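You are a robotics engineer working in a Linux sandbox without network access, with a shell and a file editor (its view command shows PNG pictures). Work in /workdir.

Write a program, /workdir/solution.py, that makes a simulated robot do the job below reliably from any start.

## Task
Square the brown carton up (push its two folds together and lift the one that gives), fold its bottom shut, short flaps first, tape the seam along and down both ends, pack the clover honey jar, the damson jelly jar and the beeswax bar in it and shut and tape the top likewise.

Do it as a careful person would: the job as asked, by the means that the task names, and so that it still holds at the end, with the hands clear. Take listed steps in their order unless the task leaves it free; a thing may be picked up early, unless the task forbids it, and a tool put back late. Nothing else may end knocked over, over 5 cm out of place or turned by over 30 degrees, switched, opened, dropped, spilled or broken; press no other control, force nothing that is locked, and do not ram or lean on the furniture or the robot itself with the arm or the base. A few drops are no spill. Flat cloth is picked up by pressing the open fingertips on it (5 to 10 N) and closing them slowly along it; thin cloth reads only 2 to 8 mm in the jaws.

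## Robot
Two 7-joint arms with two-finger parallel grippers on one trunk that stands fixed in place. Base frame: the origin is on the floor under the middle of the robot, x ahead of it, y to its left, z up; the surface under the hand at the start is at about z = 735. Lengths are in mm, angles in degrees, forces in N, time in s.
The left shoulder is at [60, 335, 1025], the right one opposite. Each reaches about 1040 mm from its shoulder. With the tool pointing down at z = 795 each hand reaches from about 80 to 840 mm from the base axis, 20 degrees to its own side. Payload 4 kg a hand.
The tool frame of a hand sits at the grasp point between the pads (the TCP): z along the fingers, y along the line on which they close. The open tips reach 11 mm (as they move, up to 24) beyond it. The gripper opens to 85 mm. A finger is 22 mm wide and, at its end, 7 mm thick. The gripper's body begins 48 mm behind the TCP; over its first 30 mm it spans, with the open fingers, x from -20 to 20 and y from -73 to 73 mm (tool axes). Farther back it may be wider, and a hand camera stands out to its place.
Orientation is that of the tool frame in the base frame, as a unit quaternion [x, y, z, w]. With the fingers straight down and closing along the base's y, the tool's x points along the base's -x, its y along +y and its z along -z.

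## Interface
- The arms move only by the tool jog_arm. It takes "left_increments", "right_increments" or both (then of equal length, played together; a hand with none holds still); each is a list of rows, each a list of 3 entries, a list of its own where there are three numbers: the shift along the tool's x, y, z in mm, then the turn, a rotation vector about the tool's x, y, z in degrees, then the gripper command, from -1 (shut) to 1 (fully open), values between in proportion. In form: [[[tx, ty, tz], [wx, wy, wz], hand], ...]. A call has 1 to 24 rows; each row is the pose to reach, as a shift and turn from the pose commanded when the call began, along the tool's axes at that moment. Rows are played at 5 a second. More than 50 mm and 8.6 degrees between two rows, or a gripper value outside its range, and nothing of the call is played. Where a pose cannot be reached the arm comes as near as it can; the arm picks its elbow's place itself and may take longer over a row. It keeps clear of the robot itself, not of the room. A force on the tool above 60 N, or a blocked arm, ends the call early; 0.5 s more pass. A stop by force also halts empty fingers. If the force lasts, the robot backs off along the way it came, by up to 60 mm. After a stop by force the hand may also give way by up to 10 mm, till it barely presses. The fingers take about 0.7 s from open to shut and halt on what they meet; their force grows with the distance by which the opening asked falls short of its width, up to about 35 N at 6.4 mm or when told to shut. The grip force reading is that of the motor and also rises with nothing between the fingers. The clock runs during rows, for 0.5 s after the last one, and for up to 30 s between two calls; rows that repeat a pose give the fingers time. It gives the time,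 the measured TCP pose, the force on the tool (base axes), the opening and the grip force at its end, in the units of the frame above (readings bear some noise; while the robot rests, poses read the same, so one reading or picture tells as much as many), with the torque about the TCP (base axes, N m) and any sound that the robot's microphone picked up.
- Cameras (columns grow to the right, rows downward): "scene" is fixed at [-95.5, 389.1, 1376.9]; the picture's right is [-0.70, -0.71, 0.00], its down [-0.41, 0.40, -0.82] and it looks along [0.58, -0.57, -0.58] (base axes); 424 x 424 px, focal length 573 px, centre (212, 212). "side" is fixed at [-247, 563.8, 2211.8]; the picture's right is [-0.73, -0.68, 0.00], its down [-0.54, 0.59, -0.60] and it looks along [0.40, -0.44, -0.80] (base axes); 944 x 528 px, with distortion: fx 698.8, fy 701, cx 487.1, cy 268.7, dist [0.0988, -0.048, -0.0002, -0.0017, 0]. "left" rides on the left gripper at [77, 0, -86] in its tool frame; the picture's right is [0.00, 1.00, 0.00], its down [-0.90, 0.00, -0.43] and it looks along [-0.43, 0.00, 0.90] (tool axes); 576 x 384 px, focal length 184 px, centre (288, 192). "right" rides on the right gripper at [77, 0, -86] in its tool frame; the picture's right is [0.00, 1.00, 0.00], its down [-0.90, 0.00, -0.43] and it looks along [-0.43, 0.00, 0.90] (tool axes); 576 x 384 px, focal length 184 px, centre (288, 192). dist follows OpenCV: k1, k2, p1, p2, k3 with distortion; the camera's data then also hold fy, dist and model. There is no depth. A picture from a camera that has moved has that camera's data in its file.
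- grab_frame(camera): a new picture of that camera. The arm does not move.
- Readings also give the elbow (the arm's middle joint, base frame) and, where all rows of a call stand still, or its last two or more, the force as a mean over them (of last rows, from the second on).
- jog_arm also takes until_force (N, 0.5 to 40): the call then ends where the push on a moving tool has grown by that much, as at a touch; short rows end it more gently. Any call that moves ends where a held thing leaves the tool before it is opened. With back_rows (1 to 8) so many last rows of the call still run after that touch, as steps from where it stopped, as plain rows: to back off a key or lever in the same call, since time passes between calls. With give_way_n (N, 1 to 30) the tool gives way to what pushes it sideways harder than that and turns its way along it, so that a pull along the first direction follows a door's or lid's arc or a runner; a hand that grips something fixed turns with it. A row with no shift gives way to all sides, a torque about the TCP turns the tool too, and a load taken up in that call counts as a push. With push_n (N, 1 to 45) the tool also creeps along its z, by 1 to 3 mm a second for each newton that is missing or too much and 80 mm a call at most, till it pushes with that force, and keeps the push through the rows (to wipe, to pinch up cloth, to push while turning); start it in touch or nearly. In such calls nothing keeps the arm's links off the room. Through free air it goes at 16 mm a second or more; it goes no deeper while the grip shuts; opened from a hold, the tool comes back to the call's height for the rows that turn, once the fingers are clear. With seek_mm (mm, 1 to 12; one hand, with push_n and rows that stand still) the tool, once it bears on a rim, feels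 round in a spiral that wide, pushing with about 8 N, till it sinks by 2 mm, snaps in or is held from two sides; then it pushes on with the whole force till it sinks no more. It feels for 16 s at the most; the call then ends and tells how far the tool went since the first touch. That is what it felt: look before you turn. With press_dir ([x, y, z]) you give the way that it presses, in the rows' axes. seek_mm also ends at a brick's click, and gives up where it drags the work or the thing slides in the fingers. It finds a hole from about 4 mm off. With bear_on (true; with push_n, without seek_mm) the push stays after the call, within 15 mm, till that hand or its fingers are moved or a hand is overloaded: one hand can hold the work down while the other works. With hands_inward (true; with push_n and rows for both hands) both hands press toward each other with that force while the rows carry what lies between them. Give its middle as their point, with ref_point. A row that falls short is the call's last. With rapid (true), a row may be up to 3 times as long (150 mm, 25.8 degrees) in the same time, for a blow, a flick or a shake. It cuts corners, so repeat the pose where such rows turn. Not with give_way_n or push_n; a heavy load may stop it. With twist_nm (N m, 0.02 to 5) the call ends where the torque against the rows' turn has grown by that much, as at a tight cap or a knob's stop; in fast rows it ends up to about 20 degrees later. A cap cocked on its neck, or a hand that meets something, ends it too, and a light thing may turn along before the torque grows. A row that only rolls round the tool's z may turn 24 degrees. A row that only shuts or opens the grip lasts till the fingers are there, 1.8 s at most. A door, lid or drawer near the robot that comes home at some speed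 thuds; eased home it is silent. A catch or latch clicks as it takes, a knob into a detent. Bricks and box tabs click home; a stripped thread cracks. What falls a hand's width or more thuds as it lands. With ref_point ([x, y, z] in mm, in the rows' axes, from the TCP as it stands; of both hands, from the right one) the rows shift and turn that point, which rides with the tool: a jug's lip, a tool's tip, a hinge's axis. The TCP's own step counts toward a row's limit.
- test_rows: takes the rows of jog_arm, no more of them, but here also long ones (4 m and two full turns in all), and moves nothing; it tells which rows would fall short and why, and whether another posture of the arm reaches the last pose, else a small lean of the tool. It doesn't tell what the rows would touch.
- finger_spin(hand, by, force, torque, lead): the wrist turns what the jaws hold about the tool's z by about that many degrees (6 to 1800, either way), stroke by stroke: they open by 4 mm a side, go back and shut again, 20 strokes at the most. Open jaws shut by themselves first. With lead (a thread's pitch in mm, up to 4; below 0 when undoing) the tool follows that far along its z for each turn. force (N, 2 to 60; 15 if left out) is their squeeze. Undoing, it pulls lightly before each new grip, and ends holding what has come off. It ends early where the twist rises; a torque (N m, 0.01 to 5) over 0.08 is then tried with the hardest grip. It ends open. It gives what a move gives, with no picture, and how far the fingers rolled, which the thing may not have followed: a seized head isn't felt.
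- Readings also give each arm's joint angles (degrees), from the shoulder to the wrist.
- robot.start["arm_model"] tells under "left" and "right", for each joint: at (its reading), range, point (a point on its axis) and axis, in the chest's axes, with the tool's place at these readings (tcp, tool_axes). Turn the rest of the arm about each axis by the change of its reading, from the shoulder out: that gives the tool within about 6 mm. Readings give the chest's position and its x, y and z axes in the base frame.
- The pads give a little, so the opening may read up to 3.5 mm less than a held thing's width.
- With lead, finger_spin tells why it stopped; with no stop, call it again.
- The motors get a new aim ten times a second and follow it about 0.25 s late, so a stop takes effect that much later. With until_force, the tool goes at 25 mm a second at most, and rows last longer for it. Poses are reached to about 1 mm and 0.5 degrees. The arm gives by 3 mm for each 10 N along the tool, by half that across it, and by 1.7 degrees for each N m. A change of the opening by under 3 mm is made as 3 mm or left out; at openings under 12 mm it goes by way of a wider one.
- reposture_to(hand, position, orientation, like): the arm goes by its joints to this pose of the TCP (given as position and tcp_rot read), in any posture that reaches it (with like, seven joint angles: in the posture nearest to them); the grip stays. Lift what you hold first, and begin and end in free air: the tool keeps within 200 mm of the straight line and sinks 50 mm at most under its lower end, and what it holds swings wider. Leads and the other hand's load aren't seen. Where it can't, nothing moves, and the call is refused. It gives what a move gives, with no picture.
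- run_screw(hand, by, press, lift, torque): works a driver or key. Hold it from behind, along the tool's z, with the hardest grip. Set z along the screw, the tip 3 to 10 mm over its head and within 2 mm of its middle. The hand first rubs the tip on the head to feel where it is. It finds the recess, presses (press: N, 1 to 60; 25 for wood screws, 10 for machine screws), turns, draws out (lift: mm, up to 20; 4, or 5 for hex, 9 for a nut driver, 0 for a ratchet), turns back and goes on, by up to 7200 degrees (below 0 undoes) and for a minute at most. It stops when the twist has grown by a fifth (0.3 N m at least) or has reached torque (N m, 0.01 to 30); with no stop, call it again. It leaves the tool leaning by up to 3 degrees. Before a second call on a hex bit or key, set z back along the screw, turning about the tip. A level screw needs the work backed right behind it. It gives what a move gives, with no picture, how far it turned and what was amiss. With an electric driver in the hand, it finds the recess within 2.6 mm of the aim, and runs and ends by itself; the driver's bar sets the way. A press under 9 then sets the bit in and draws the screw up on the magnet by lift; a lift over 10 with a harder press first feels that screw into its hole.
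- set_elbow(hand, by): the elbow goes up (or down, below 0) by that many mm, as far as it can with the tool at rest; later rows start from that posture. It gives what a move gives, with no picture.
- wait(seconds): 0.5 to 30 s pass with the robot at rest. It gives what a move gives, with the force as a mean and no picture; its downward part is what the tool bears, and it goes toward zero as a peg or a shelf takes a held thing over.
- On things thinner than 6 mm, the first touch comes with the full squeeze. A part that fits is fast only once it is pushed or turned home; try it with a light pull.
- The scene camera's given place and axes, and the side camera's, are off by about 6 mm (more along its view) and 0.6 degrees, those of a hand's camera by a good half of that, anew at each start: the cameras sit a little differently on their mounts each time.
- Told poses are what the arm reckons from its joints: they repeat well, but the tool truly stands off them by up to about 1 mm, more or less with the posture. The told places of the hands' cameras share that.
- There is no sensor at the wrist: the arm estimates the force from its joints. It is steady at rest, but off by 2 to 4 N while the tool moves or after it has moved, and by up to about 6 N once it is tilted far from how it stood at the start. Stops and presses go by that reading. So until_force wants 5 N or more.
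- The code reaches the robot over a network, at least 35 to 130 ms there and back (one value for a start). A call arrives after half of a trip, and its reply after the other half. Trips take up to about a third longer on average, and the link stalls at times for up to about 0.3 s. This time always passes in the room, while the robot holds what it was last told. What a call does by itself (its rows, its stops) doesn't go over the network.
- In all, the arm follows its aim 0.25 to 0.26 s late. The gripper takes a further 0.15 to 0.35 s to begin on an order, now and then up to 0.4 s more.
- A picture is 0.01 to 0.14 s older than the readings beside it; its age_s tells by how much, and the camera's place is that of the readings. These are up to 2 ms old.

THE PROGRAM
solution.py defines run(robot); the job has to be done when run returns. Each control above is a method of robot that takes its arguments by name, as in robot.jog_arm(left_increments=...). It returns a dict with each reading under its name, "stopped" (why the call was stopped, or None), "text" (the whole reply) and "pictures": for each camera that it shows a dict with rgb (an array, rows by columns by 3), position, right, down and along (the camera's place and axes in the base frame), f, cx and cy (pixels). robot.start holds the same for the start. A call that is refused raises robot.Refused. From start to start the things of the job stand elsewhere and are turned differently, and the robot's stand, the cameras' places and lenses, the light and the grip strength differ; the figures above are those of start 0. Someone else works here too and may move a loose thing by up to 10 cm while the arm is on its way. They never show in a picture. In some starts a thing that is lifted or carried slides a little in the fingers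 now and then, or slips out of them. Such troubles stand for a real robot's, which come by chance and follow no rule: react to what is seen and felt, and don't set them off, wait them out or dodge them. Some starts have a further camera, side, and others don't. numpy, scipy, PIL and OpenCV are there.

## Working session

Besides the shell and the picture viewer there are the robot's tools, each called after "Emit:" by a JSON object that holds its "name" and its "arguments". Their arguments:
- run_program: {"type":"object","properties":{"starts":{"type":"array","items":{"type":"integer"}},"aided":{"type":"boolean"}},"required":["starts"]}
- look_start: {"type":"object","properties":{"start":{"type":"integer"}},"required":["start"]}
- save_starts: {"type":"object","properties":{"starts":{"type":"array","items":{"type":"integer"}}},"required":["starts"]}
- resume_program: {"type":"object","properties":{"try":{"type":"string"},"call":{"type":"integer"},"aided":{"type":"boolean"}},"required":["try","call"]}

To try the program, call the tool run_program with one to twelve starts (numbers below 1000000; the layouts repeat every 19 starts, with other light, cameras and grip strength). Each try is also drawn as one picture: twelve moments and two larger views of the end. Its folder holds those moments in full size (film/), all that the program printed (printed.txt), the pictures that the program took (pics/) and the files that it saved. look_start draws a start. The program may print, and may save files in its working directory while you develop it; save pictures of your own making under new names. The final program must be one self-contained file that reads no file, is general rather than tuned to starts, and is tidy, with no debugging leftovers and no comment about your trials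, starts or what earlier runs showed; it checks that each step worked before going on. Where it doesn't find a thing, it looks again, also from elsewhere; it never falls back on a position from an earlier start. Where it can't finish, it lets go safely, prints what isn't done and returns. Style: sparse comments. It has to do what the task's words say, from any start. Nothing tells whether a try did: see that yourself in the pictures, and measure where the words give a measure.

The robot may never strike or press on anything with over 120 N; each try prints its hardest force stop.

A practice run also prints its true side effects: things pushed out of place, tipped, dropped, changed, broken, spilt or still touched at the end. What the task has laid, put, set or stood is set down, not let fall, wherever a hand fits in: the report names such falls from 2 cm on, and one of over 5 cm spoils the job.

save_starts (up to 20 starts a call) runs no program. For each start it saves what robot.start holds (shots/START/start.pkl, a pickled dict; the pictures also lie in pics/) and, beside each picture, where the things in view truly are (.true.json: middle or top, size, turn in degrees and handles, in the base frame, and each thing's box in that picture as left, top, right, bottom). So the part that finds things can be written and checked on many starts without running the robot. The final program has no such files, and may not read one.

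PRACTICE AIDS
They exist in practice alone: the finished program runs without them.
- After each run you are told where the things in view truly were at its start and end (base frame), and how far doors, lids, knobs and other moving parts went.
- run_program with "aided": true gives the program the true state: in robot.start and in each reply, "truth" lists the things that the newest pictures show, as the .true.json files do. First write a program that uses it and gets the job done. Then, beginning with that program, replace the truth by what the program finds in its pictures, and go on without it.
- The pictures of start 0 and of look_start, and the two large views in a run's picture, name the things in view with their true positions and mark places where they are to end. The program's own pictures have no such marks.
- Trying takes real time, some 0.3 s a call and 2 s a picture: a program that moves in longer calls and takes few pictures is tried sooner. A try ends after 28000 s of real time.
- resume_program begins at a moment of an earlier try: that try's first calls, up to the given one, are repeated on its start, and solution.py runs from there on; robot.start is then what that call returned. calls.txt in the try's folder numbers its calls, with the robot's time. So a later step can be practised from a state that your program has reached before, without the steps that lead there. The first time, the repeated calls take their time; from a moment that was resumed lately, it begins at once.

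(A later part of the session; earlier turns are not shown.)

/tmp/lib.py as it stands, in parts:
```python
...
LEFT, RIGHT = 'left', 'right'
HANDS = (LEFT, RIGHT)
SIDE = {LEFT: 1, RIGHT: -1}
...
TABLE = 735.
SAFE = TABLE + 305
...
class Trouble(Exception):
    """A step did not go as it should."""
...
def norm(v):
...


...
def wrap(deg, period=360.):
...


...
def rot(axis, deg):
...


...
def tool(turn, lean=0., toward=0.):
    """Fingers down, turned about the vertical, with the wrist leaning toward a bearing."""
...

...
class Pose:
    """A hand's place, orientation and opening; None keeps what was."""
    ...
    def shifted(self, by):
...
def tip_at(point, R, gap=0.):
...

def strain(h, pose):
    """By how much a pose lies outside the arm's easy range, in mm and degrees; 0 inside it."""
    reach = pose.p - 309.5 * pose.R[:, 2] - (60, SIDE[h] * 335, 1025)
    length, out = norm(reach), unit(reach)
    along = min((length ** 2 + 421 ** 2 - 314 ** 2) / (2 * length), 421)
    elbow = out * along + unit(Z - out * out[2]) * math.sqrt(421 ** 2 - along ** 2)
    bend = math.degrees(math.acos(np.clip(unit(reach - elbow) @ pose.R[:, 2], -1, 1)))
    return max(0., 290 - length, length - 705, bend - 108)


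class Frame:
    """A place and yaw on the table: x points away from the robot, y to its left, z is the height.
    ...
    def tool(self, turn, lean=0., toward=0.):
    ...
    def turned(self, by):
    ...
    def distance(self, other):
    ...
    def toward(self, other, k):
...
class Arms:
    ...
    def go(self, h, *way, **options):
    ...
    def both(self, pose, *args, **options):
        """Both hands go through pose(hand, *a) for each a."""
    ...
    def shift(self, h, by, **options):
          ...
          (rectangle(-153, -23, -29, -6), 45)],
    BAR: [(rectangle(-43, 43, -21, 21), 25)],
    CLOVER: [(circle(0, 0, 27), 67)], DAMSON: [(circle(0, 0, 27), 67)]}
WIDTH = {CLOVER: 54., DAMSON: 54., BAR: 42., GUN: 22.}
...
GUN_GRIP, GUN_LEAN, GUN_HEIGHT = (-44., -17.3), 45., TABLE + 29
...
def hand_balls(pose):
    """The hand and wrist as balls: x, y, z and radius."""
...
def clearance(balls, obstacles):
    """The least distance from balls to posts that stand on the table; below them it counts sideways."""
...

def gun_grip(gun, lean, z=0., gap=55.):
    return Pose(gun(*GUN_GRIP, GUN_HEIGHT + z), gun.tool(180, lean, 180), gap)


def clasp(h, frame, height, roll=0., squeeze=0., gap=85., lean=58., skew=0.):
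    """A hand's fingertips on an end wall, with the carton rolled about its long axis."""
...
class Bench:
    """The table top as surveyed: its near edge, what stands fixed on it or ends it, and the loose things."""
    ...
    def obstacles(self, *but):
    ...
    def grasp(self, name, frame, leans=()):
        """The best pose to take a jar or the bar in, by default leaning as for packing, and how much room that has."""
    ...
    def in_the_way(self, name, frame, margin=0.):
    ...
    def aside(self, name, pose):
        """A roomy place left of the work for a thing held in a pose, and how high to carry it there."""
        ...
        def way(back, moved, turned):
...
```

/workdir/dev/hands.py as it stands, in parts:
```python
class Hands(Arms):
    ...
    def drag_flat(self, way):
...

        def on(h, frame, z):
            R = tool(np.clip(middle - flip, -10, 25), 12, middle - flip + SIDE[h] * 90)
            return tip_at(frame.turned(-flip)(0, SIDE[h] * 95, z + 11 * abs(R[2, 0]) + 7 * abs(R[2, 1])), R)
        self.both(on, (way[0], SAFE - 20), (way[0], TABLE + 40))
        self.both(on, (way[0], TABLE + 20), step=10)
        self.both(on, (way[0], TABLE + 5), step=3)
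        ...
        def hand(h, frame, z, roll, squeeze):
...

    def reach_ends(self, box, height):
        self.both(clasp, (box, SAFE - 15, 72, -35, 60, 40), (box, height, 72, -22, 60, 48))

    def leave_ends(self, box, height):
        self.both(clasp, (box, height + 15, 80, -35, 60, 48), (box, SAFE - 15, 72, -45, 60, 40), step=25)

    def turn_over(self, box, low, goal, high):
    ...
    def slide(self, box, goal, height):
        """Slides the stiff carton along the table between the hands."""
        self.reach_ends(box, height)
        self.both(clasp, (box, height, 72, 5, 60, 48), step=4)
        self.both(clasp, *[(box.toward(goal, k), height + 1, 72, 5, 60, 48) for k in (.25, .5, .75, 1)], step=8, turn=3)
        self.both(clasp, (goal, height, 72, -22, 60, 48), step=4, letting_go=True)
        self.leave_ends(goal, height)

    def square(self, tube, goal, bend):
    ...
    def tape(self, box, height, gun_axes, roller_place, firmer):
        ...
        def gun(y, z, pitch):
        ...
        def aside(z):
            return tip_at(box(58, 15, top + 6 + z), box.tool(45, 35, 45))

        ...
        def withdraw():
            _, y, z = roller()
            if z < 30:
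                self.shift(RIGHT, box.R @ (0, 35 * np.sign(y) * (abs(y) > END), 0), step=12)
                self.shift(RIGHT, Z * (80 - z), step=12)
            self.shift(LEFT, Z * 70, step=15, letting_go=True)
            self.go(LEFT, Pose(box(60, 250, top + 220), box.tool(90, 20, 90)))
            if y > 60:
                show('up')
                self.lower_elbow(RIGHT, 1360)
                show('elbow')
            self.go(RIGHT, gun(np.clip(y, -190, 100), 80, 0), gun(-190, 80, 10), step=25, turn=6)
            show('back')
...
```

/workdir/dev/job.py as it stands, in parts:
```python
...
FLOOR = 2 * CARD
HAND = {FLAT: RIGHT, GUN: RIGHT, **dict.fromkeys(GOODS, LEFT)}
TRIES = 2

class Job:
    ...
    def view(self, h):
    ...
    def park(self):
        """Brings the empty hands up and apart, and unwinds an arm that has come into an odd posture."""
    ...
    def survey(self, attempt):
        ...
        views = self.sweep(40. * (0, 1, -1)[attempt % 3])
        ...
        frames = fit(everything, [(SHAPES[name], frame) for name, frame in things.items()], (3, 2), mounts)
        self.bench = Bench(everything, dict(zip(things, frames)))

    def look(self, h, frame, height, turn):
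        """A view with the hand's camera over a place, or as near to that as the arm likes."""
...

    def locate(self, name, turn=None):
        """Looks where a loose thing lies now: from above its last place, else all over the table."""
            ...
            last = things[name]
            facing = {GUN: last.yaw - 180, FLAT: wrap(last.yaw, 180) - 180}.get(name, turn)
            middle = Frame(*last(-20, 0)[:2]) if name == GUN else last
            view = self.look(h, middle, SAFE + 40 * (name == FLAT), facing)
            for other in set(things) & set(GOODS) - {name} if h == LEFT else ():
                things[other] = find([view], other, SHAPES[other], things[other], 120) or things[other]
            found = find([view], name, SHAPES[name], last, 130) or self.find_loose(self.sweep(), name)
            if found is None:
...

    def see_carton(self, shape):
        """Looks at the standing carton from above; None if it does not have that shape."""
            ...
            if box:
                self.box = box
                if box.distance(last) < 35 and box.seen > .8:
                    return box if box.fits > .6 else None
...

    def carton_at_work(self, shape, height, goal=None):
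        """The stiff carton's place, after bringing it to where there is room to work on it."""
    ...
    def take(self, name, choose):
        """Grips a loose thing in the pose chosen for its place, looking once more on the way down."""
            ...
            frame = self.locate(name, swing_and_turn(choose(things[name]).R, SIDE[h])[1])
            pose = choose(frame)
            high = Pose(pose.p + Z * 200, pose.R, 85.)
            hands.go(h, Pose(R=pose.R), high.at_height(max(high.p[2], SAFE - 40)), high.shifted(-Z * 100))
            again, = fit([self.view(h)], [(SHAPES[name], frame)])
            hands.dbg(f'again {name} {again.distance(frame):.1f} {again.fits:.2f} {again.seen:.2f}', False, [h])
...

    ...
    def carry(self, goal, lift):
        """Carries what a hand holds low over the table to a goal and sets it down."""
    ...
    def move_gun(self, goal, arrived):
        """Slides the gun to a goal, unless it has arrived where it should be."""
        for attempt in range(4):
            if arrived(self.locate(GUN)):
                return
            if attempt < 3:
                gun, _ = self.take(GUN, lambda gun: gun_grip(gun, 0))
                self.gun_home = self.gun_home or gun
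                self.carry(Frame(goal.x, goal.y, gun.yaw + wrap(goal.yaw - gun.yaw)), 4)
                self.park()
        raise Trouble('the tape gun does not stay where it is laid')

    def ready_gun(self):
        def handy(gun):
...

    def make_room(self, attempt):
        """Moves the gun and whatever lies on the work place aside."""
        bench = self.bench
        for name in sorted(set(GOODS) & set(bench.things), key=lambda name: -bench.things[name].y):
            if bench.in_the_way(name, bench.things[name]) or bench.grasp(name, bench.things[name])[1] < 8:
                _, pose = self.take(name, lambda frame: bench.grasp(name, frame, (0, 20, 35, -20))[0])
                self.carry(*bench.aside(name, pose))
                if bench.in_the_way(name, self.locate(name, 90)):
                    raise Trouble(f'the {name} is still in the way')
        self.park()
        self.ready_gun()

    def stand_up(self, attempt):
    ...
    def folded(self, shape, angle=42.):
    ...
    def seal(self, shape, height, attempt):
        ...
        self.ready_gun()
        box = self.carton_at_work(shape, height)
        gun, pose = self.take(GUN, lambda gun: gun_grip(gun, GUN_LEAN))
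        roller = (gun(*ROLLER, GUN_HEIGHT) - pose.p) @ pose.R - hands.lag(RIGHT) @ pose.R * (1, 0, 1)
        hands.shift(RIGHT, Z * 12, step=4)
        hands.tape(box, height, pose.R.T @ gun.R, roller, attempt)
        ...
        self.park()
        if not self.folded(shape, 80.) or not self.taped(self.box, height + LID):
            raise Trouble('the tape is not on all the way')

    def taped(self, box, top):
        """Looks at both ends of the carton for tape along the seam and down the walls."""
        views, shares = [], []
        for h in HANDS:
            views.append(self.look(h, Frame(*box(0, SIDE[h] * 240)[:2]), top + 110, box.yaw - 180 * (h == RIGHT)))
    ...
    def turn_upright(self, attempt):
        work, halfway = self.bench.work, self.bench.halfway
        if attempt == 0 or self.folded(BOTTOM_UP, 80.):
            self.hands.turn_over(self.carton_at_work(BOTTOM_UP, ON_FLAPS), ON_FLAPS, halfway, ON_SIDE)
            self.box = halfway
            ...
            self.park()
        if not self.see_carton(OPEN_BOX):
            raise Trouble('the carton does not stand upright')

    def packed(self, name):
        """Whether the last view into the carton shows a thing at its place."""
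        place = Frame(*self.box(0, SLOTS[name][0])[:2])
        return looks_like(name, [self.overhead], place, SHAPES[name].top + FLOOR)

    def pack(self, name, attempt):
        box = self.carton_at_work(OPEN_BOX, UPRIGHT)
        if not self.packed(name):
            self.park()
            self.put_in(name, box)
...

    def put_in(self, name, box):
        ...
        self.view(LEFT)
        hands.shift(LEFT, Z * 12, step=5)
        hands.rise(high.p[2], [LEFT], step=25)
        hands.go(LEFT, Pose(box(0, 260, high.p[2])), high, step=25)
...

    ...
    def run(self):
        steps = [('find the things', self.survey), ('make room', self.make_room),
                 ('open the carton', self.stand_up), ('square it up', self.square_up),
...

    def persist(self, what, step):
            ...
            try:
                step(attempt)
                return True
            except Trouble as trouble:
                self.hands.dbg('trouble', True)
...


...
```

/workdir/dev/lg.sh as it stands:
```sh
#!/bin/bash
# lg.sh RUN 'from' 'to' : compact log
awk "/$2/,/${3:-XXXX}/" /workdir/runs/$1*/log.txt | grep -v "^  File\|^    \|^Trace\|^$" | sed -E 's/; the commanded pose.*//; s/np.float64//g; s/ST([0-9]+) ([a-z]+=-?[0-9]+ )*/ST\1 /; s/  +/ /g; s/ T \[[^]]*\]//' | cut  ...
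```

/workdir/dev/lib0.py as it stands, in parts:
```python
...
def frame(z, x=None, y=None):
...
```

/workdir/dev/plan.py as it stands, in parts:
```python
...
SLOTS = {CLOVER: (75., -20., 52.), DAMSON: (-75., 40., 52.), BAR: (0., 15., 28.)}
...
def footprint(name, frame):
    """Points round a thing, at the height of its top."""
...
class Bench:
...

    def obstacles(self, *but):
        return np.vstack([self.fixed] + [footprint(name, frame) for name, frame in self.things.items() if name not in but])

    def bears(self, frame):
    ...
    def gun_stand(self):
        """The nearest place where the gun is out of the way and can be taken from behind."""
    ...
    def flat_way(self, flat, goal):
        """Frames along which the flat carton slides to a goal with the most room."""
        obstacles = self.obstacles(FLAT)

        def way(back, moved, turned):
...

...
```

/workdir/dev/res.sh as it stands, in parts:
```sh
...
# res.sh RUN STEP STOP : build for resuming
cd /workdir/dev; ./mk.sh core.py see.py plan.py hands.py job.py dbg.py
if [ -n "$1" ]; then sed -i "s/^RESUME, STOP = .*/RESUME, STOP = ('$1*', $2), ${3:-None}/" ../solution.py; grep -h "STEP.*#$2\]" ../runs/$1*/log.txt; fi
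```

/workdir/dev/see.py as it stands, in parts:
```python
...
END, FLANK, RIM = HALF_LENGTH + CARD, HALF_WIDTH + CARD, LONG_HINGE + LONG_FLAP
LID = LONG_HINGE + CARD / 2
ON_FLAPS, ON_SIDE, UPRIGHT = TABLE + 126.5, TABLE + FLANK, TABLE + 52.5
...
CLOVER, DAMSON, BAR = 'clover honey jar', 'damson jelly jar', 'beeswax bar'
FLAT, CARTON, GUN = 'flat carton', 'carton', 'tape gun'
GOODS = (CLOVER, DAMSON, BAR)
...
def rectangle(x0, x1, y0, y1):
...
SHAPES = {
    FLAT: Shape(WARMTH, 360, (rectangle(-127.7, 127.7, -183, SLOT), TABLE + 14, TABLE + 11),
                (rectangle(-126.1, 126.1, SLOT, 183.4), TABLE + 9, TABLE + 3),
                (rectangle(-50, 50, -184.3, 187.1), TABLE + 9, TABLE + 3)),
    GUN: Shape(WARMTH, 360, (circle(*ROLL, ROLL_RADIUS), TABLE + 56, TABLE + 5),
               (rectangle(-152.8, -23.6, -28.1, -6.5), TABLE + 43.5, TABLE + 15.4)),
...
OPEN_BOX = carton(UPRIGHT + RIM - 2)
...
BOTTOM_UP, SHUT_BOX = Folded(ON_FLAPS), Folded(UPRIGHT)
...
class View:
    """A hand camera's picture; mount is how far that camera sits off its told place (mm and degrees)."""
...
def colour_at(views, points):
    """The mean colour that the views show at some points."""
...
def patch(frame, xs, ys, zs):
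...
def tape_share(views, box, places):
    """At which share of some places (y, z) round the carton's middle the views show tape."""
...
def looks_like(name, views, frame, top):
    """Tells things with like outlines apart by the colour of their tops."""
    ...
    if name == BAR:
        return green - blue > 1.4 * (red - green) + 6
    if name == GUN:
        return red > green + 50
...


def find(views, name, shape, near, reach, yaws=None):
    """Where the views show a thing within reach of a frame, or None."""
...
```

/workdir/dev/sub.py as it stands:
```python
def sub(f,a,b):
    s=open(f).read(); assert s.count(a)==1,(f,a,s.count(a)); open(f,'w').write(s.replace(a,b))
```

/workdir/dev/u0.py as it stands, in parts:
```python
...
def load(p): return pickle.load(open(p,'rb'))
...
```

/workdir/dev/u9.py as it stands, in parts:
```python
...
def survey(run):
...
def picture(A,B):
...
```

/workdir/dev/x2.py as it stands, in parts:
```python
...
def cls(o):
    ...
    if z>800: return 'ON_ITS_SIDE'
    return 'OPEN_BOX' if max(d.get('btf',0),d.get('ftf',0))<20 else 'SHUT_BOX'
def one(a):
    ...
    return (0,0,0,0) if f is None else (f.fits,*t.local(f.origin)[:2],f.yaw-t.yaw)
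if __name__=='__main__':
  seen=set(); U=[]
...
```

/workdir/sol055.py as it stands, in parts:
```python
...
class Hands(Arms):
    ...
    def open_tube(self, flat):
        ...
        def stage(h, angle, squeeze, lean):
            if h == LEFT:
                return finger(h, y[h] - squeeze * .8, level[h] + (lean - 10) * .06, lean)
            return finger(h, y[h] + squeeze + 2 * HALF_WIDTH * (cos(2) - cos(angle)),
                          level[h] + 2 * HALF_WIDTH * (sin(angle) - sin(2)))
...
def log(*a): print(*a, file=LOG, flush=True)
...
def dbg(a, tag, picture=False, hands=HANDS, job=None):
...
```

Emit:
{"name": "resume_program", "arguments": {"try": "055_start18", "call": 135, "aided": true}}

```text
start 18: the program ran to its end; ended at 431 s after 58 calls; force stops 0; side effects: none; picture: runs/056_start18/film.png
truly, at the start (base frame, mm): brown carton middle [412.0, -56.0, 737.0], turned -63.0 degrees; clover honey jar middle [483.0, 136.0, 768.0], turned 15.0 degrees; brown carton inside top [372.0, -76.0, 813.0], turned -63.0 degrees; damson jelly jar middle [612.0, 239.0, 768.0], turned -117.0 degrees; beeswax bar middle [598.0, 31.0, 747.0], turned 172.0 degrees; brown carton back wall middle [479.0, -190.0, 746.0], turned to 178.0 degrees (shut 90.0, open 0.0); brown carton back bottom flap middle [400.0, -230.0, 746.0], turned to 0.0 degrees (shut 90.0, open 0.0); brown carton right wall middle [495.0, -221.0, 739.0], turned to 2.0 degrees (shut 90.0, open 0.0); brown carton back top flap middle [558.0, -150.0, 746.0], turned to 0.0 degrees (shut 90.0, open 0.0); brown carton left wall middle [396.0, -24.0, 743.0], turned to 2.0 degrees (shut 90.0, open 0.0); brown carton right bottom flap middle [419.0, -259.0,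 739.0], turned to -0.0 degrees (shut 90.0, open 0.0); brown carton front bottom flap middle [332.0, -96.0, 737.0], turned to 0.0 degrees (shut 90.0, open 0.0); brown carton left bottom flap middle [320.0, -63.0, 743.0], turned to 0.0 degrees (shut 90.0, open 0.0); brown carton left top flap middle [472.0, 14.0, 743.0], turned to 0.0 degrees (shut 90.0, open 0.0); brown carton right top flap middle [571.0, -183.0, 739.0], turned to -0.0 degrees (shut 90.0, open 0.0); brown carton front top flap middle [491.0, -16.0, 737.0], turned to 0.0 degrees (shut 90.0, open 0.0)
truly, at the end (base frame, mm): brown carton middle [343.0, -163.0, 861.0], turned -55.0 degrees; clover honey jar middle [483.0, 136.0, 768.0], turned 15.0 degrees; brown carton inside top [406.0, -120.0, 906.0], turned -55.0 degrees; damson jelly jar middle [612.0, 239.0, 768.0], turned -117.0 degrees; beeswax bar middle [619.0, 115.0, 747.0], turned 172.0 degrees; brown carton left bottom flap middle [365.0, -62.0, 908.0], turned to 90.0 degrees (shut 90.0, open 0.0); brown carton back bottom flap middle [441.0, -102.0, 912.0], turned to 90.3 degrees (shut 90.0, open 0.0); brown carton left wall middle [344.0, -30.0, 861.0], turned to 87.7 degrees (shut 90.0, open 0.0); brown carton back wall middle [473.0, -81.0, 861.0], turned to 92.3 degrees (shut 90.0, open 0.0); brown carton front bottom flap middle [374.0, -142.0, 912.0], turned to 90.3 degrees (shut 90.0, open 0.0); brown carton right wall middle [471.0, -214.0, 861.0], turned to 87.7 degrees (shut 90.0, open 0.0); brown carton right bottom flap middle [451.0, -182.0, 908.0], turned to 90.1 degrees (shut 90.0, open 0.0); brown carton left top flap middle [345.0, -30.0, 777.0], turned to 0.1 degrees (shut 90.0, open 0.0); brown carton back top flap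 middle [472.0, -81.0, 773.0], turned to 1.1 degrees (shut 90.0, open 0.0); red tape gun middle [703.0, -451.0, 764.0], turned 85.0 degrees; brown carton right top flap middle [471.0, -214.0, 777.0], turned to 0.4 degrees (shut 90.0, open 0.0)
truly, parts that move: brown carton back wall turns from 90 (shut) to 0 (open) degrees: 178 at the start, 46.3 to 178 on the way, 92.3 at the end; brown carton back bottom flap turns from 90 (shut) to 0 (open) degrees: 0 at the start, 0 to 90.3 on the way, 90.3 at the end; brown carton right wall turns from 90 (shut) to 0 (open) degrees: 2 at the start, 2 to 133.7 on the way, 87.7 at the end; brown carton back top flap turns from 90 (shut) to 0 (open) degrees: 0 at the start, -0.4 to 1.1 on the way, 1.1 at the end; brown carton left wall turns from 90 (shut) to 0 (open) degrees: 2 at the start, 2 to 133.7 on the way, 87.7 at the end; brown carton right bottom flap turns from 90 (shut) to 0 (open) degrees: -0 at the start, -0 to 149.2 on the way, 90.1 at the end; brown carton front bottom flap turns from 90 (shut) to 0 (open) degrees: 0 at the start, 0 to 90.4 on the way, 90.3 at the end; brown carton left bottom flap turns from 90 (shut) to 0 (open) degrees: 0 at the start, 0 to 149.5 on the way, 90 at the end
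Trouble at "tape the bottom": stopped in row 10 (right hand): the held thing left the tool; the commanded pose is now the measured one
Not done: tape the bottom
real 202
```

```bash
cd /workdir/dev; ./lg.sh 056 'wallB' | head -30; cd /workdir; ls runs/056_start18 | head -40; python dev/mont.py 056 3 424 'd0*_[clob]*.png' 2>&1 | tail -1
```

```text
[wallB roller [ -0.5 125.3 -57.3]] t=402.6 n=177 rip
 r [331.4 10.2 999.9] lag [-2.7 2.3 2.1] F [ 2.5 1.6 -1.2] 22.4 59 38 -45 113 76 98 89
[cut-40 roller [ -0.9 125.9 -57.3]] t=404.7 n=178 snap
 r [ 345.9 -18. 1021.6] lag [-2.4 2.6 1.1] F [ 2.2 3.5 -4.2] 22.4 47 26 -50 119 74 85 88
 ST5 | box [ 444.5 -211. 861. ] 27.5 | brown [375, -244, 861] -63 90 | clover [483, 136, 768] 15 0 | damson [612, 239, 768] -117 0 | beeswax [619, 115, 747] 172 0 | red [364, -55, 997] -64 90
 ST6 | box [ 444.5 -211. 861. ] 27.5 | brown [375, -244, 861] -63 90 | clover [483, 136, 768] 15 0 | damson [612, 239, 768] -117 0 | beeswax [619, 115, 747] 172 0 | red [360, -45, 1103] -64 90
 ST7 | box [ 443.5 -208.5 861. ] 27.4 | brown [374, -241, 861] -62 90 | clover [483, 136, 768] 15 0 | damson [612, 239, 768] -117 0 | beeswax [619, 115, 747] 172 0 | red [360, -45, 1103] -64 90
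 ST8 | box [ 443.5 -208.5 861. ] 27.4 | brown [374, -241, 861] -62 90 | clover [483, 136, 768] 15 0 | damson [612, 239, 768] -117 0 | beeswax [619, 115, 747] 172 0 | red [355, -41, 1107] -56 93
[up roller [ 0.2 176. 44.6]] t=412.1 n=185
 r [ 337.2 -11.9 1139.3] lag [-8.2 2.8 4.4] F [-16.8 -4.1 2.6] 22.4 30 3 -55 109 58 69 112
[elbow roller [ 0.5 176. 43.5]] t=415.6 n=186
 r [ 337.4 -11.7 1138.2] lag [-8. 3. 3.3] F [-14.8 -3.6 0.4] 22.4 9 13 -85 109 66 80 105
 ST9 | box [ 443.5 -208.5 861. ] 27.4 | brown [374, -241, 861] -62 90 | clover [483, 136, 768] 15 0 | damson [612, 239, 768] -117 0 | beeswax [619, 115, 747] 172 0 | red [561, -446, 1121] 110 91
[trouble] t=422.9 n=189 thud
 l [ 384.4 40.5 1133.5] lag [0. 0. 0.] F [-0.5 0.7 -1.9] 0.0 -13 8 -54 89 -2 68 23
 r [ 536.3 -503.2 1119.8] lag [0. 0. 0.] F [ 2.7 -0.2 2.6] 0.0 -70 81 -141 91 74 95 114
 ST10 | box [ 407.5 -122. 861. ] 34.6 | brown [343, -163, 861] -55 90 | clover [483, 136, 768] 15 0 | damson [612, 239, 768] -117 0 | beeswax [619, 115, 747] 172 0 | red [703, -451, 764] 85 0
<run_path>.Trouble: stopped in row 10 (right hand): the held thing left the tool
[parked] t=430.8 n=193
 l [ 469.6 129.8 1065.4] lag [-0.4 -0.2 0.4] F [ 1.1 1.6 -0.6] 84.8 9 22 -26 77 10 82 55
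 r [ 470.3 -469.9 1065.7] lag [0.3 0.1 0.7] F [ 2.8 -1.3 1.3] 85.2 -54 26 -55 81 21 84 89
calls.txt
d001_right.pkl
d001_right.png
d002_right.pkl
d002_right.png
d003_right.pkl
d003_right.png
d004_right.pkl
d004_right.png
d005_cut.png
d006_off.png
d007_lup.png
d008_lback.png
d009_back.png
d010_trouble.png
film
film.png
log.txt
pics
printed.txt
solution.py
step05.pkl
ValueError: need at least one array to concatenate
```

```bash
cd /workdir; python - <<'EOF'
import cv2,numpy as np
ims=[cv2.imread(f'runs/056_start18/{n}.png') for n in ('d006_off','d008_lback','d009_back','d010_trouble')]
ims=[cv2.resize(i,None,fx=1.4,fy=1.4,interpolation=cv2.INTER_CUBIC) for i in ims]
cv2.imwrite('v/a.png',np.vstack([np.hstack(ims[:2]),np.hstack(ims[2:])]))
EOF
```

```text
(no output)
```

View /workdir/v/a.png

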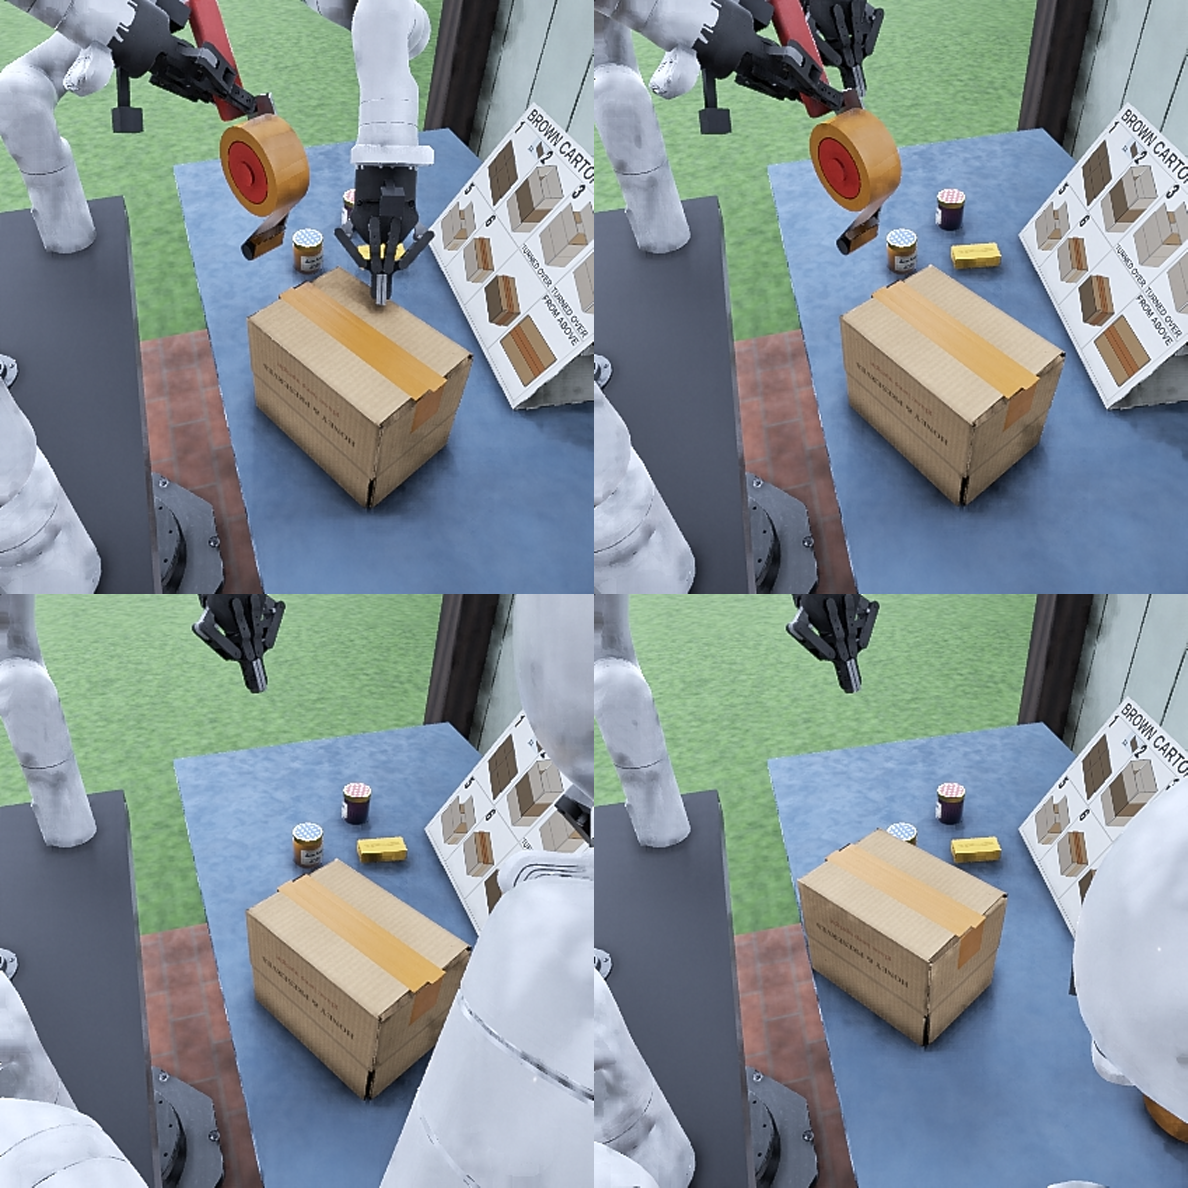

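```bash
cd /workdir/dev
python - <<'EOF'
from sub import sub
# tape: left hand
sub('hands.py','box.tool(45, 35, 45))','box.tool(45, 42, 45))')
sub('hands.py','''            self.shift(LEFT, Z * 70, step=15, letting_go=True)
            self.go(LEFT, Pose(box(60, 250, top + 220), box.tool(90, 20, 90)))
''','''            self.shift(LEFT, Z * 30, step=15, letting_go=True)
            self.shift(LEFT, -170 * self.aim[LEFT].R[:, 2], letting_go=True)
''')
# drag_flat
sub('hands.py','''        def on(h, frame, z):
            R = tool(np.clip(middle - flip, -10, 25), 12, middle - flip + SIDE[h] * 90)
            return tip_at(frame.turned(-flip)(0, SIDE[h] * 95, z + 11 * abs(R[2, 0]) + 7 * abs(R[2, 1])), R)
        self.both(on, (way[0], SAFE - 20), (way[0], TABLE + 40))
''','''        def leaning(h, frame, z, lean):
            point = frame.turned(-flip)(0, SIDE[h] * 95, z)
            R = tool(np.clip(middle - flip, -10, 25), 12, middle - flip + SIDE[h] * 90)
            R = rot(np.cross(Z, shoulder(h) - way[0].origin), lean) @ R
            return tip_at(point + Z * (11 * abs(R[2, 0]) + 7 * abs(R[2, 1])), R)
        leans = {h: min((0, 10, 20, 30), key=lambda lean: strain(h, leaning(h, way[0], TABLE + 200, lean))) for h in HANDS}

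        def on(h, frame, z):
            return leaning(h, frame, z, leans[h])
        self.both(on, (way[0], TABLE + 200), (way[0], TABLE + 40))
''')
sub('core.py','''def strain(h, pose):''','''def shoulder(h):
    return np.array([60., SIDE[h] * 335, 1025])


def strain(h, pose):''')
sub('core.py',"- (60, SIDE[h] * 335, 1025)\n","- shoulder(h)\n")
# slide
sub('hands.py','''    def reach_ends(self, box, height):
        self.both(clasp, (box, SAFE - 15, 72, -35, 60, 40), (box, height, 72, -22, 60, 48))

    def leave_ends(self, box, height):
        self.both(clasp, (box, height + 15, 80, -35, 60, 48), (box, SAFE - 15, 72, -45, 60, 40), step=25)
''','''    def reach_ends(self, box, height, lean=48):
        self.both(clasp, (box, SAFE - 15, 72, -35, 60, min(lean, 40)), (box, height, 72, -22, 60, lean))

    def leave_ends(self, box, height, lean=48):
        self.both(clasp, (box, height + 15, 80, -35, 60, lean), (box, SAFE - 15, 72, -45, 60, min(lean, 40)), step=25)
''')
sub('hands.py','''        self.reach_ends(box, height)
        self.both(clasp, (box, height, 72, 5, 60, 48), step=4)
        self.both(clasp, *[(box.toward(goal, k), height + 1, 72, 5, 60, 48) for k in (.25, .5, .75, 1)], step=8, turn=3)
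        self.both(clasp, (goal, height, 72, -22, 60, 48), step=4, letting_go=True)
        self.leave_ends(goal, height)
''','''        def hand(h, frame, squeeze):
            return clasp(h, frame, height + 25, 72, squeeze, 60, 30)
        self.reach_ends(box, height + 25, 30)
        self.both(hand, (box, 5), step=4)
        self.dbg('slide', True)
        self.both(hand, *[(box.toward(goal, k), 5) for k in (.25, .5, .75, 1)], step=8, turn=3, letting_go=True)
        self.both(hand, (goal, -22), step=4, letting_go=True)
        self.leave_ends(goal, height + 25, 30)
''')
# bar colour
sub('see.py','''        return green - blue > 1.4 * (red - green) + 6
''','''        return green - blue > min(1.4 * (red - green) + 6, .24 * (green + blue))
''')
sub('plan.py','''    BAR: [(rectangle(-43, 43, -21, 21), 25)],
''','''    CARTON: [(rectangle(-FLANK, FLANK, -END, END), 230)],
    BAR: [(rectangle(-43, 43, -21, 21), 25)],
''')
sub('plan.py','''def gun_grip(gun, lean, z=0., gap=55.):
    return Pose(gun(*GUN_GRIP, GUN_HEIGHT + z), gun.tool(180, lean, 180), gap)''','''def gun_grip(gun, lean, turn=180.):
    return Pose(gun(*GUN_GRIP, GUN_HEIGHT), gun.tool(turn, lean, 180), 55.)''')
EOF
cat core.py see.py plan.py > /tmp/lib.py
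cat > x4.py <<'EOF'
exec(open('/tmp/lib.py').read())
np.set_printoptions(precision=0, suppress=True, linewidth=200)
for wx in (405,445,460):
  for yaw in (19,25,31):
    box=Frame(wx,-205,yaw)
    for top in (ON_FLAPS+LID,UPRIGHT+LID):
        p=tip_at(box(58,15,top-4),box.tool(45,42,45)); q=p.shifted(Z*30-170*p.R[:,2])
        s=tip_at(box(0,78,top),box.tool(90,40,90),60); t=s.shifted(Z*30-170*s.R[:,2])
        print(wx,yaw,top,[round(strain(LEFT,a)) for a in (p,q,s,t)],q.p)
for dx,dy in ((-100,0),(-70,70),(0,100),(70,70),(100,0),(70,-70),(0,-100),(-70,-70)):
    box=Frame(445+dx,-205+dy,25)
    print(dx,dy,[[round(strain(h,clasp(h,box,z,72,s,60,30))) for z,s in ((SAFE-15,-45),(ON_FLAPS+25,-22),(UPRIGHT+25,-22))] for h in HANDS])
EOF
python x4.py
```

```text
405 19 913.75 [0, 0, 0, 0] [ 512.  -55. 1084.]
405 19 839.75 [0, 0, 0, 0] [ 512.  -55. 1010.]
405 25 913.75 [0, 0, 0, 0] [ 496.  -45. 1084.]
405 25 839.75 [0, 0, 0, 0] [ 496.  -45. 1010.]
405 31 913.75 [0, 0, 0, 0] [ 478.  -36. 1084.]
405 31 839.75 [0, 0, 0, 0] [ 478.  -36. 1010.]
445 19 913.75 [0, 0, 0, 0] [ 552.  -55. 1084.]
445 19 839.75 [0, 0, 0, 0] [ 552.  -55. 1010.]
445 25 913.75 [0, 0, 0, 0] [ 536.  -45. 1084.]
445 25 839.75 [0, 0, 0, 0] [ 536.  -45. 1010.]
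445 31 913.75 [0, 0, 0, 0] [ 518.  -36. 1084.]
445 31 839.75 [0, 0, 0, 0] [ 518.  -36. 1010.]
460 19 913.75 [0, 0, 0, 0] [ 567.  -55. 1084.]
460 19 839.75 [0, 0, 0, 0] [ 567.  -55. 1010.]
460 25 913.75 [0, 0, 0, 0] [ 551.  -45. 1084.]
460 25 839.75 [0, 0, 0, 0] [ 551.  -45. 1010.]
460 31 913.75 [0, 0, 0, 0] [ 533.  -36. 1084.]
460 31 839.75 [0, 0, 0, 0] [ 533.  -36. 1010.]
-100 0 [[0, 0, 0], [0, 0, 0]]
-70 70 [[0, 0, 16], [0, 0, 0]]
0 100 [[0, 0, 0], [0, 0, 0]]
70 70 [[0, 0, 0], [0, 0, 0]]
100 0 [[0, 0, 0], [6, 0, 0]]
70 -70 [[0, 0, 0], [7, 0, 0]]
0 -100 [[0, 0, 0], [0, 0, 0]]
-70 -70 [[0, 0, 0], [0, 0, 0]]
```

```bash
cd /workdir/dev; cat > x5.py <<'EOF'
exec(open('x2.py').read().split("if __name__")[0]); exec(open('plan.py').read())
np.set_printoptions(precision=2, suppress=True, linewidth=220)
R={}
for o in C:
    if cls(o)=='OPEN_BOX':
        D=load(o[0]); v=View(D['pic'],D['mount'],D['gap']); box=Frame(*o[2][:2],o[3]); T={t['name']:t for t in D['truth']}
        for n in GOODS:
            t=T.get(n); inside=bool(t) and Frame(*t['centre'][:2]).distance(box)<110
            top=SHAPES[n].top+7; pl=Frame(*box(0,SLOTS[n][0])[:2])
            c=colour_at([v],patch(pl,*[np.linspace(-16,16,17)]*2,top))
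            ref=colour_at([v],patch(box,np.r_[-62:-44:3,46:63:3],np.linspace(-30,30,9),TABLE+7))
            R.setdefault((n,inside),{})[o[0].split('/')[3]]=np.r_[c,ref]
for k,d in R.items():
    A=np.array(list(d.values())); c,ref=A[:,:3],A[:,3:]
    rel=np.log(c/ref); f=np.c_[rel.mean(1),rel[:,0]-rel[:,1],rel[:,1]-rel[:,2]]
    print(k,len(A),'bright, r-g, g-b: min',f.min(0),'max',f.max(0))
EOF
python x5.py
```

```text
('clover honey jar', False) 16 bright, r-g, g-b: min [-0.09 -0.02 -0.03] max [0.28 0.   0.  ]
('damson jelly jar', False) 16 bright, r-g, g-b: min [-0.77 -0.01 -0.01] max [0.23 0.05 0.1 ]
('beeswax bar', False) 16 bright, r-g, g-b: min [ 0.27 -0.02 -0.03] max [ 0.45 -0.   -0.01]
('clover honey jar', True) 16 bright, r-g, g-b: min [ 0.72 -0.4  -0.59] max [ 1.29 -0.29 -0.41]
('damson jelly jar', True) 16 bright, r-g, g-b: min [ 0.33  0.15 -0.33] max [ 0.96  0.47 -0.18]
('beeswax bar', True) 16 bright, r-g, g-b: min [0.44 0.01 0.54] max [0.81 0.07 0.61]
```

```bash
cd /workdir/dev; python - <<'EOF'
from sub import sub
sub('see.py','''        return green - blue > min(1.4 * (red - green) + 6, .24 * (green + blue))
''','''        return green - blue > max(10, min(1.4 * (red - green) + 6, .24 * (green + blue)))
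''')
sub('job.py','''        """Whether the last view into the carton shows a thing at its place."""
        place = Frame(*self.box(0, SLOTS[name][0])[:2])
        return looks_like(name, [self.overhead], place, SHAPES[name].top + FLOOR)
''','''        """Whether the last view into the carton shows another colour than the floor's at a thing's place."""
        square = np.linspace(-16, 16, 17)
        place = colour_at([self.overhead], patch(self.box, square, SLOTS[name][0] + square, SHAPES[name].top + FLOOR))
        floor = colour_at([self.overhead], patch(self.box, np.r_[-62:-44:3, 46:63:3], 2 * square, TABLE + FLOOR))
        return norm(np.diff(np.log((place + 1) / (floor + 1)))) > .17
''')
sub('job.py','''        box = self.carton_at_work(OPEN_BOX, UPRIGHT)
        if not self.packed(name):
''','''        box = self.carton_at_work(OPEN_BOX, UPRIGHT)
        if attempt == 0 or not self.packed(name):
''')
sub('job.py','TRIES = 2','TRIES = 3')
sub('job.py','''                self.box = box
                if box.distance''','''                self.box = self.bench.things[CARTON] = box
                if box.distance''')
sub('job.py','''            pose = choose(frame)
            high''','''            pose = choose(frame)
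            if clearance(hand_balls(pose), self.bench.obstacles(name)) < -3:
                raise Trouble(f'there is no room to grip the {name}')
            high''')
sub('job.py','''            facing = {GUN: last.yaw - 180, FLAT: wrap(last.yaw, 180) - 180}.get(name, turn)
''','''            facing = turn if name in GOODS else wrap(last.yaw, 180) - 180
''')
sub('job.py','''            for other in set(things) & set(GOODS) - {name} if h == LEFT else ():
                things[other] = find([view], other, SHAPES[other], things[other], 120) or things[other]
''','''            if h == LEFT:
                self.follow_goods(view, name)
''')
sub('job.py','''    def locate(self, name, turn=None):''','''    def goods(self):
        """What is still to be packed, from left to right."""
        things = self.bench.things
        return sorted(set(GOODS) & set(things), key=lambda name: -things[name].y)

    def follow_goods(self, view, but=None):
        things = self.bench.things
        for name in self.goods():
            if name != but:
                things[name] = find([view], name, SHAPES[name], things[name], 120) or things[name]

    def locate(self, name, turn=None):''')
sub('job.py','''        for attempt in range(4):
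            if arrived(self.locate(GUN)):
                return
            if attempt < 3:
                gun, _ = self.take(GUN, lambda gun: gun_grip(gun, 0))
                self.gun_home = self.gun_home or gun
                self.carry(Frame(goal.x, goal.y, gun.yaw + wrap(goal.yaw - gun.yaw)), 4)
                self.park()
        raise''','''        for attempt in range(5):
            if arrived(self.locate(GUN)):
                return
            if attempt < 4:
                gun, _ = self.take(GUN, lambda gun: gun_grip(gun, 0, 180 * (abs(wrap(goal.yaw - gun.yaw)) < 110)))
                self.gun_home = self.gun_home or gun
                self.carry(Frame(goal.x, goal.y, gun.yaw + np.clip(wrap(goal.yaw - gun.yaw), -110, 110)), 4)
                self.park()
        raise''')
sub('job.py','''    def make_room(self, attempt):
        """Moves the gun and whatever lies on the work place aside."""
        bench = self.bench
        for name in sorted(set(GOODS) & set(bench.things), key=lambda name: -bench.things[name].y):
            if bench.in_the_way(name, bench.things[name]) or bench.grasp(name, bench.things[name])[1] < 8:
                _, pose = self.take(name, lambda frame: bench.grasp(name, frame, (0, 20, 35, -20))[0])
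                self.carry(*bench.aside(name, pose))
                if bench.in_the_way(name, self.locate(name, 90)):
                    raise Trouble(f'the {name} is still in the way')
        self.park()
        self.ready_gun()
''','''    def make_room(self):
        """Moves goods aside that lie on the work place or too cramped to be packed."""
        bench = self.bench
        self.follow_goods(self.view(LEFT))
        for name in self.goods():
            if bench.in_the_way(name, bench.things[name]) or bench.grasp(name, bench.things[name])[1] < 6:
                self.park()
                _, pose = self.take(name, lambda frame: bench.grasp(name, frame, (0, 20, 35, -20))[0])
                self.carry(*bench.aside(name, pose))
                if bench.in_the_way(name, self.locate(name, 90)):
                    raise Trouble(f'the {name} is still in the way')
                self.park()
''')
sub('job.py','''        self.bench = Bench(everything, dict(zip(things, frames)))
''','''        self.bench = Bench(everything, dict(zip(things, frames)))
        self.park()
''')
sub('job.py','''    def ready_gun(self):''','''    def ready_gun(self, attempt=0):''')
sub('job.py',"('make room', self.make_room)","('make room', self.ready_gun)")
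sub('job.py','''            try:
                step(attempt)
''','''            try:
                if self.bench and self.goods() and step != self.tidy:
                    self.make_room()
                step(attempt)
''')
sub('job.py','''        box = self.carton_at_work(shape, height)
        gun, pose''','''        box = self.carton_at_work(shape, height)
        if attempt and self.sealed(shape, height):
            return
        gun, pose''')
sub('job.py','''        if not self.folded(shape, 80.) or not self.taped(self.box, height + LID):
            raise Trouble('the tape is not on all the way')

    def taped(self, box, top):
        """Looks at both ends of the carton for tape along the seam and down the walls."""
        views, shares = [], []
''','''        if not self.sealed(shape, height):
            raise Trouble('the tape is not on all the way')

    def sealed(self, shape, height):
        """Looks at both ends of the carton for tape along the seam and down the walls."""
        if not self.folded(shape, 80.):
            return False
        box, top, views, shares = self.box, height + LID, [], []
''')
sub('job.py','''        if attempt == 0 or self.folded(BOTTOM_UP, 80.):
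''','''        if attempt == 0 or self.see_carton(BOTTOM_UP) and self.seam_on_top():
''')
sub('job.py','''        if not self.see_carton(OPEN_BOX):
            raise Trouble('the carton does not stand upright')
''','''        if not self.see_carton(OPEN_BOX) or self.seam_on_top():
            raise Trouble('the carton does not stand upright')

    def seam_on_top(self):
        """Tells the taped bottom from the open top, whose outlines are alike."""
        return tape_share([self.overhead], self.box, [(y, ON_FLAPS + LID) for y in range(-90, 91, 10)]) > .6
''')
EOF
cat core.py see.py plan.py > /tmp/lib.py
cat > x6.py <<'EOF'
exec(open('x2.py').read().split("if __name__")[0])
R={}
for o in C:
    c=cls(o)
    if c=='OPEN_BOX' and o[1]==6 or c=='BOTTOM_UP' and o[1]==6:
        D=load(o[0]); v=View(D['pic'],D['mount'],D['gap']); box=Frame(*o[2][:2],o[3])
        R.setdefault(c,[]).append(round(tape_share([v],box,[(y, ON_FLAPS + LID) for y in range(-90, 91, 10)]),2))
for k in R: print(k,sorted(map(float,R[k])))
EOF
python x6.py; cat u9.py | head -30
```

```text
BOTTOM_UP [1.0, 1.0, 1.0, 1.0, 1.0, 1.0, 1.0, 1.0, 1.0, 1.0, 1.0, 1.0, 1.0, 1.0, 1.0, 1.0, 1.0, 1.0, 1.0, 1.0]
OPEN_BOX [0.0, 0.0, 0.0, 0.0, 0.0, 0.0, 0.0, 0.0, 0.0, 0.0, 0.0, 0.0, 0.0, 0.0, 0.0, 0.0]
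exec(open('u0.py').read()); exec(open('plan.py').read())
import sys
def survey(run):
    V={h:[] for h in HANDS}; mounts={h:np.zeros(6) for h in HANDS}; T={}
    for n in range(1,7):
        f=glob.glob(f'{run}/d{n:03d}_*.pkl')[0]; h=f.split('_')[-1][:-4]; D=load(f); V[h].append(View(D['pic'],mounts[h]))
        T.update({t['name']:t for t in D['truth'] or []})
    A=V[LEFT]+V[RIGHT]
    sheet,=search(A,SHEET,Frame(460,-130),340,cell=5.)
    flat,=fit(A,[(SHAPES[FLAT],slot_to_left(A,sheet))],(9,5,3),list(mounts.values()))
    F={FLAT:flat,GUN:find(V[RIGHT],GUN,SHAPES[GUN],Frame(470,-500),360)}
    for k in GOODS: F[k]=find(V[LEFT],k,SHAPES[k],Frame(470,130),360)
    return A,F,T
def picture(A,B):
    xs,ys=np.arange(900,100,-2.5),np.arange(650,-950,-2.5)
    grid=np.stack(np.broadcast_arrays(xs[:,None],ys,TABLE),axis=-1); S=0;W=1e-6
    for v in A:
        p=v.project(grid); w=v.sample(v.clear,p)*(1e-3+v.sample(v.table(),p)); S=S+v.sample(v.rgb,p)*w[...,None]; W=W+w
    im=np.uint8(S/W[...,None])[:,:,::-1].copy(); P=lambda p:(int((650-p[1])/2.5),int((900-p[0])/2.5))
    for p in B.obstacles(): cv2.circle(im,P(p),1,(0,0,255),-1)
    cv2.line(im,P((B.edge,600)),P((B.edge,-900)),(0,255,0)); cv2.circle(im,P(B.work.origin),4,(0,255,255),-1)
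    return im,P
if __name__=='__main__':
    ims=[]
    for a in sys.argv[1:]:
      for run in glob.glob(f'/workdir/runs/{a}'):
        A,F,T=survey(run); B=Bench(A,F); print(run[14:],B.edge,B.work.x); ims.append(picture(A,B)[0])
    while len(ims)%2: ims.append(ims[0]*0)
    cv2.imwrite('/workdir/v/a.png',np.vstack([np.hstack(ims[k:k+2]) for k in range(0,len(ims),2)]))
```

```bash
cd /workdir/dev; python - <<'EOF'
from sub import sub
sub('plan.py',"obstacles = self.obstacles(FLAT)\n","obstacles = self.obstacles(FLAT, CARTON)\n")
EOF
cat > x7.py <<'EOF'
exec(open('u9.py').read().split("if __name__")[0])
seen=set()
for run in sorted(glob.glob('/workdir/runs/05[2-5]*')+glob.glob('/workdir/runs/048*'))[::-1]:
    s=int(run.split('start')[1])
    if s in seen: continue
    seen.add(s)
    A,F,T=survey(run); B=Bench(A,F); g=B.gun_stand(); 
    pickle.dump((dict(B.__dict__,things={k:(f.x,f.y,f.yaw) for k,f in F.items()},work=B.work.x,halfway=0)),open(f'/tmp/bench{s}.pkl','wb'))
    print(s,B.edge,B.work.x,'flat',round(F[FLAT].x),round(F[FLAT].y),round(F[FLAT].yaw),'gun',round(F[GUN].x),round(F[GUN].y),round(F[GUN].yaw),
      [round(clearance(hand_balls(p),B.obstacles(GUN))) for p in (gun_grip(F[GUN],0),gun_grip(g,0),gun_grip(g,45))],
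      [round(B.grasp(n,F[n],(0,20,35,-20))[1]) for n in GOODS],[round(B.grasp(n,F[n])[1]) for n in GOODS])
EOF
python x7.py
```

```text
8 235.0 445.0 flat 364 -101 14 gun 571 -548 5 [126, 147, 216] [25, 25, 25] [25, 25, 25]
7 230.0 445.0 flat 411 -227 -1 gun 443 -513 5 [74, 169, 168] [25, 25, 25] [25, 25, 25]
5 330.0 452.0 flat 505 -204 6 gun 519 -522 -3 [91, 178, 181] [25, 25, 25] [25, 12, 25]
4 160.0 445.0 flat 365 -251 -2 gun 393 -580 23 [124, 162, 172] [25, 25, 25] [25, 25, 17]
3 235.0 445.0 flat 386 -199 -11 gun 549 -518 3 [86, 142, 176] [25, 25, 25] [25, 25, 4]
18 285.0 445.0 flat 446 -123 27 gun 492 -424 26 [74, 160, 88] [25, 25, 25] [25, 25, 25]
17 335.0 457.0 flat 607 -143 -5 gun 542 -430 13 [87, 150, 130] [25, 25, 25] [25, 25, 25]
16 230.0 445.0 flat 434 -298 -35 gun 467 -549 22 [24, 87, 94] [25, 25, 17] [25, 25, 17]
13 280.0 445.0 flat 438 -194 -26 gun 531 -539 -14 [83, 160, 164] [25, 25, 25] [25, 25, 25]
11 285.0 445.0 flat 479 -280 0 gun 493 -613 5 [-24, -26, -24] [25, 25, 25] [25, 25, 25]
10 235.0 445.0 flat 453 -167 27 gun 513 -471 3 [68, 169, 166] [25, 25, 25] [25, 25, 25]
1 160.0 445.0 flat 390 -6 31 gun 406 -429 19 [172, 109, 73] [25, 25, 25] [25, 25, 25]
2 160.0 411.0 flat 388 -205 -3 gun 492 -567 4 [-22, -16, -1] [25, 25, 25] [25, 25, 25]
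12 235.0 445.0 flat 371 -70 21 gun 509 -448 24 [115, 110, 41] [25, 25, 24] [25, 25, 15]
0 230.0 445.0 flat 484 -182 -10 gun 454 -595 3 [-24, -42, -19] [25, 25, 14] [25, 25, 14]
9 230.0 445.0 flat 431 -313 34 gun 470 -615 -11 [-23, -41, -18] [25, 25, 25] [25, 25, 25]
14 160.0 445.0 flat 396 -184 73 gun 388 -609 11 [-24, -42, -19] [25, 25, 25] [25, 25, -25]
15 230.0 445.0 flat 400 -210 -21 gun 451 -562 21 [122, 175, 141] [25, 25, 25] [25, 25, 6]
6 280.0 445.0 flat 392 -16 0 gun 562 -499 14 [157, 154, 127] [25, 25, 23] [25, 25, 25]
```

```bash
cd /workdir/dev; python - <<'EOF'
from sub import sub
sub('plan.py','''    def obstacles(self, *but):
        return np.vstack([self.fixed] + [footprint(name, frame) for name, frame in self.things.items() if name not in but])
''','''    def loose(self, *but):
        return np.vstack([footprint(name, frame) for name, frame in self.things.items() if name not in but])

    def obstacles(self, *but):
        return np.vstack([self.fixed, self.loose(*but)])
''')
sub('job.py','self.bench.obstacles(name)) < -3','self.bench.loose(name)) < -3')
sub('job.py','''        self.view(LEFT)
        hands.shift(LEFT, Z * 12, step=5)
''','''        hands.shift(LEFT, Z * 12, step=5)
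''')
EOF
cat > x8.py <<'EOF'
exec(open('u9.py').read().split("if __name__")[0])
ims=[]
for run in ('055_start11','054_start0','053_start14','054_start2'):
    A,F,T=survey('/workdir/runs/'+run); B=Bench(A,F); ims.append(picture(A,B)[0])
cv2.imwrite('/workdir/v/a.png',np.vstack([np.hstack(ims[k:k+2]) for k in range(0,len(ims),2)]))
EOF
python x8.py
```

```text
(no output)
```

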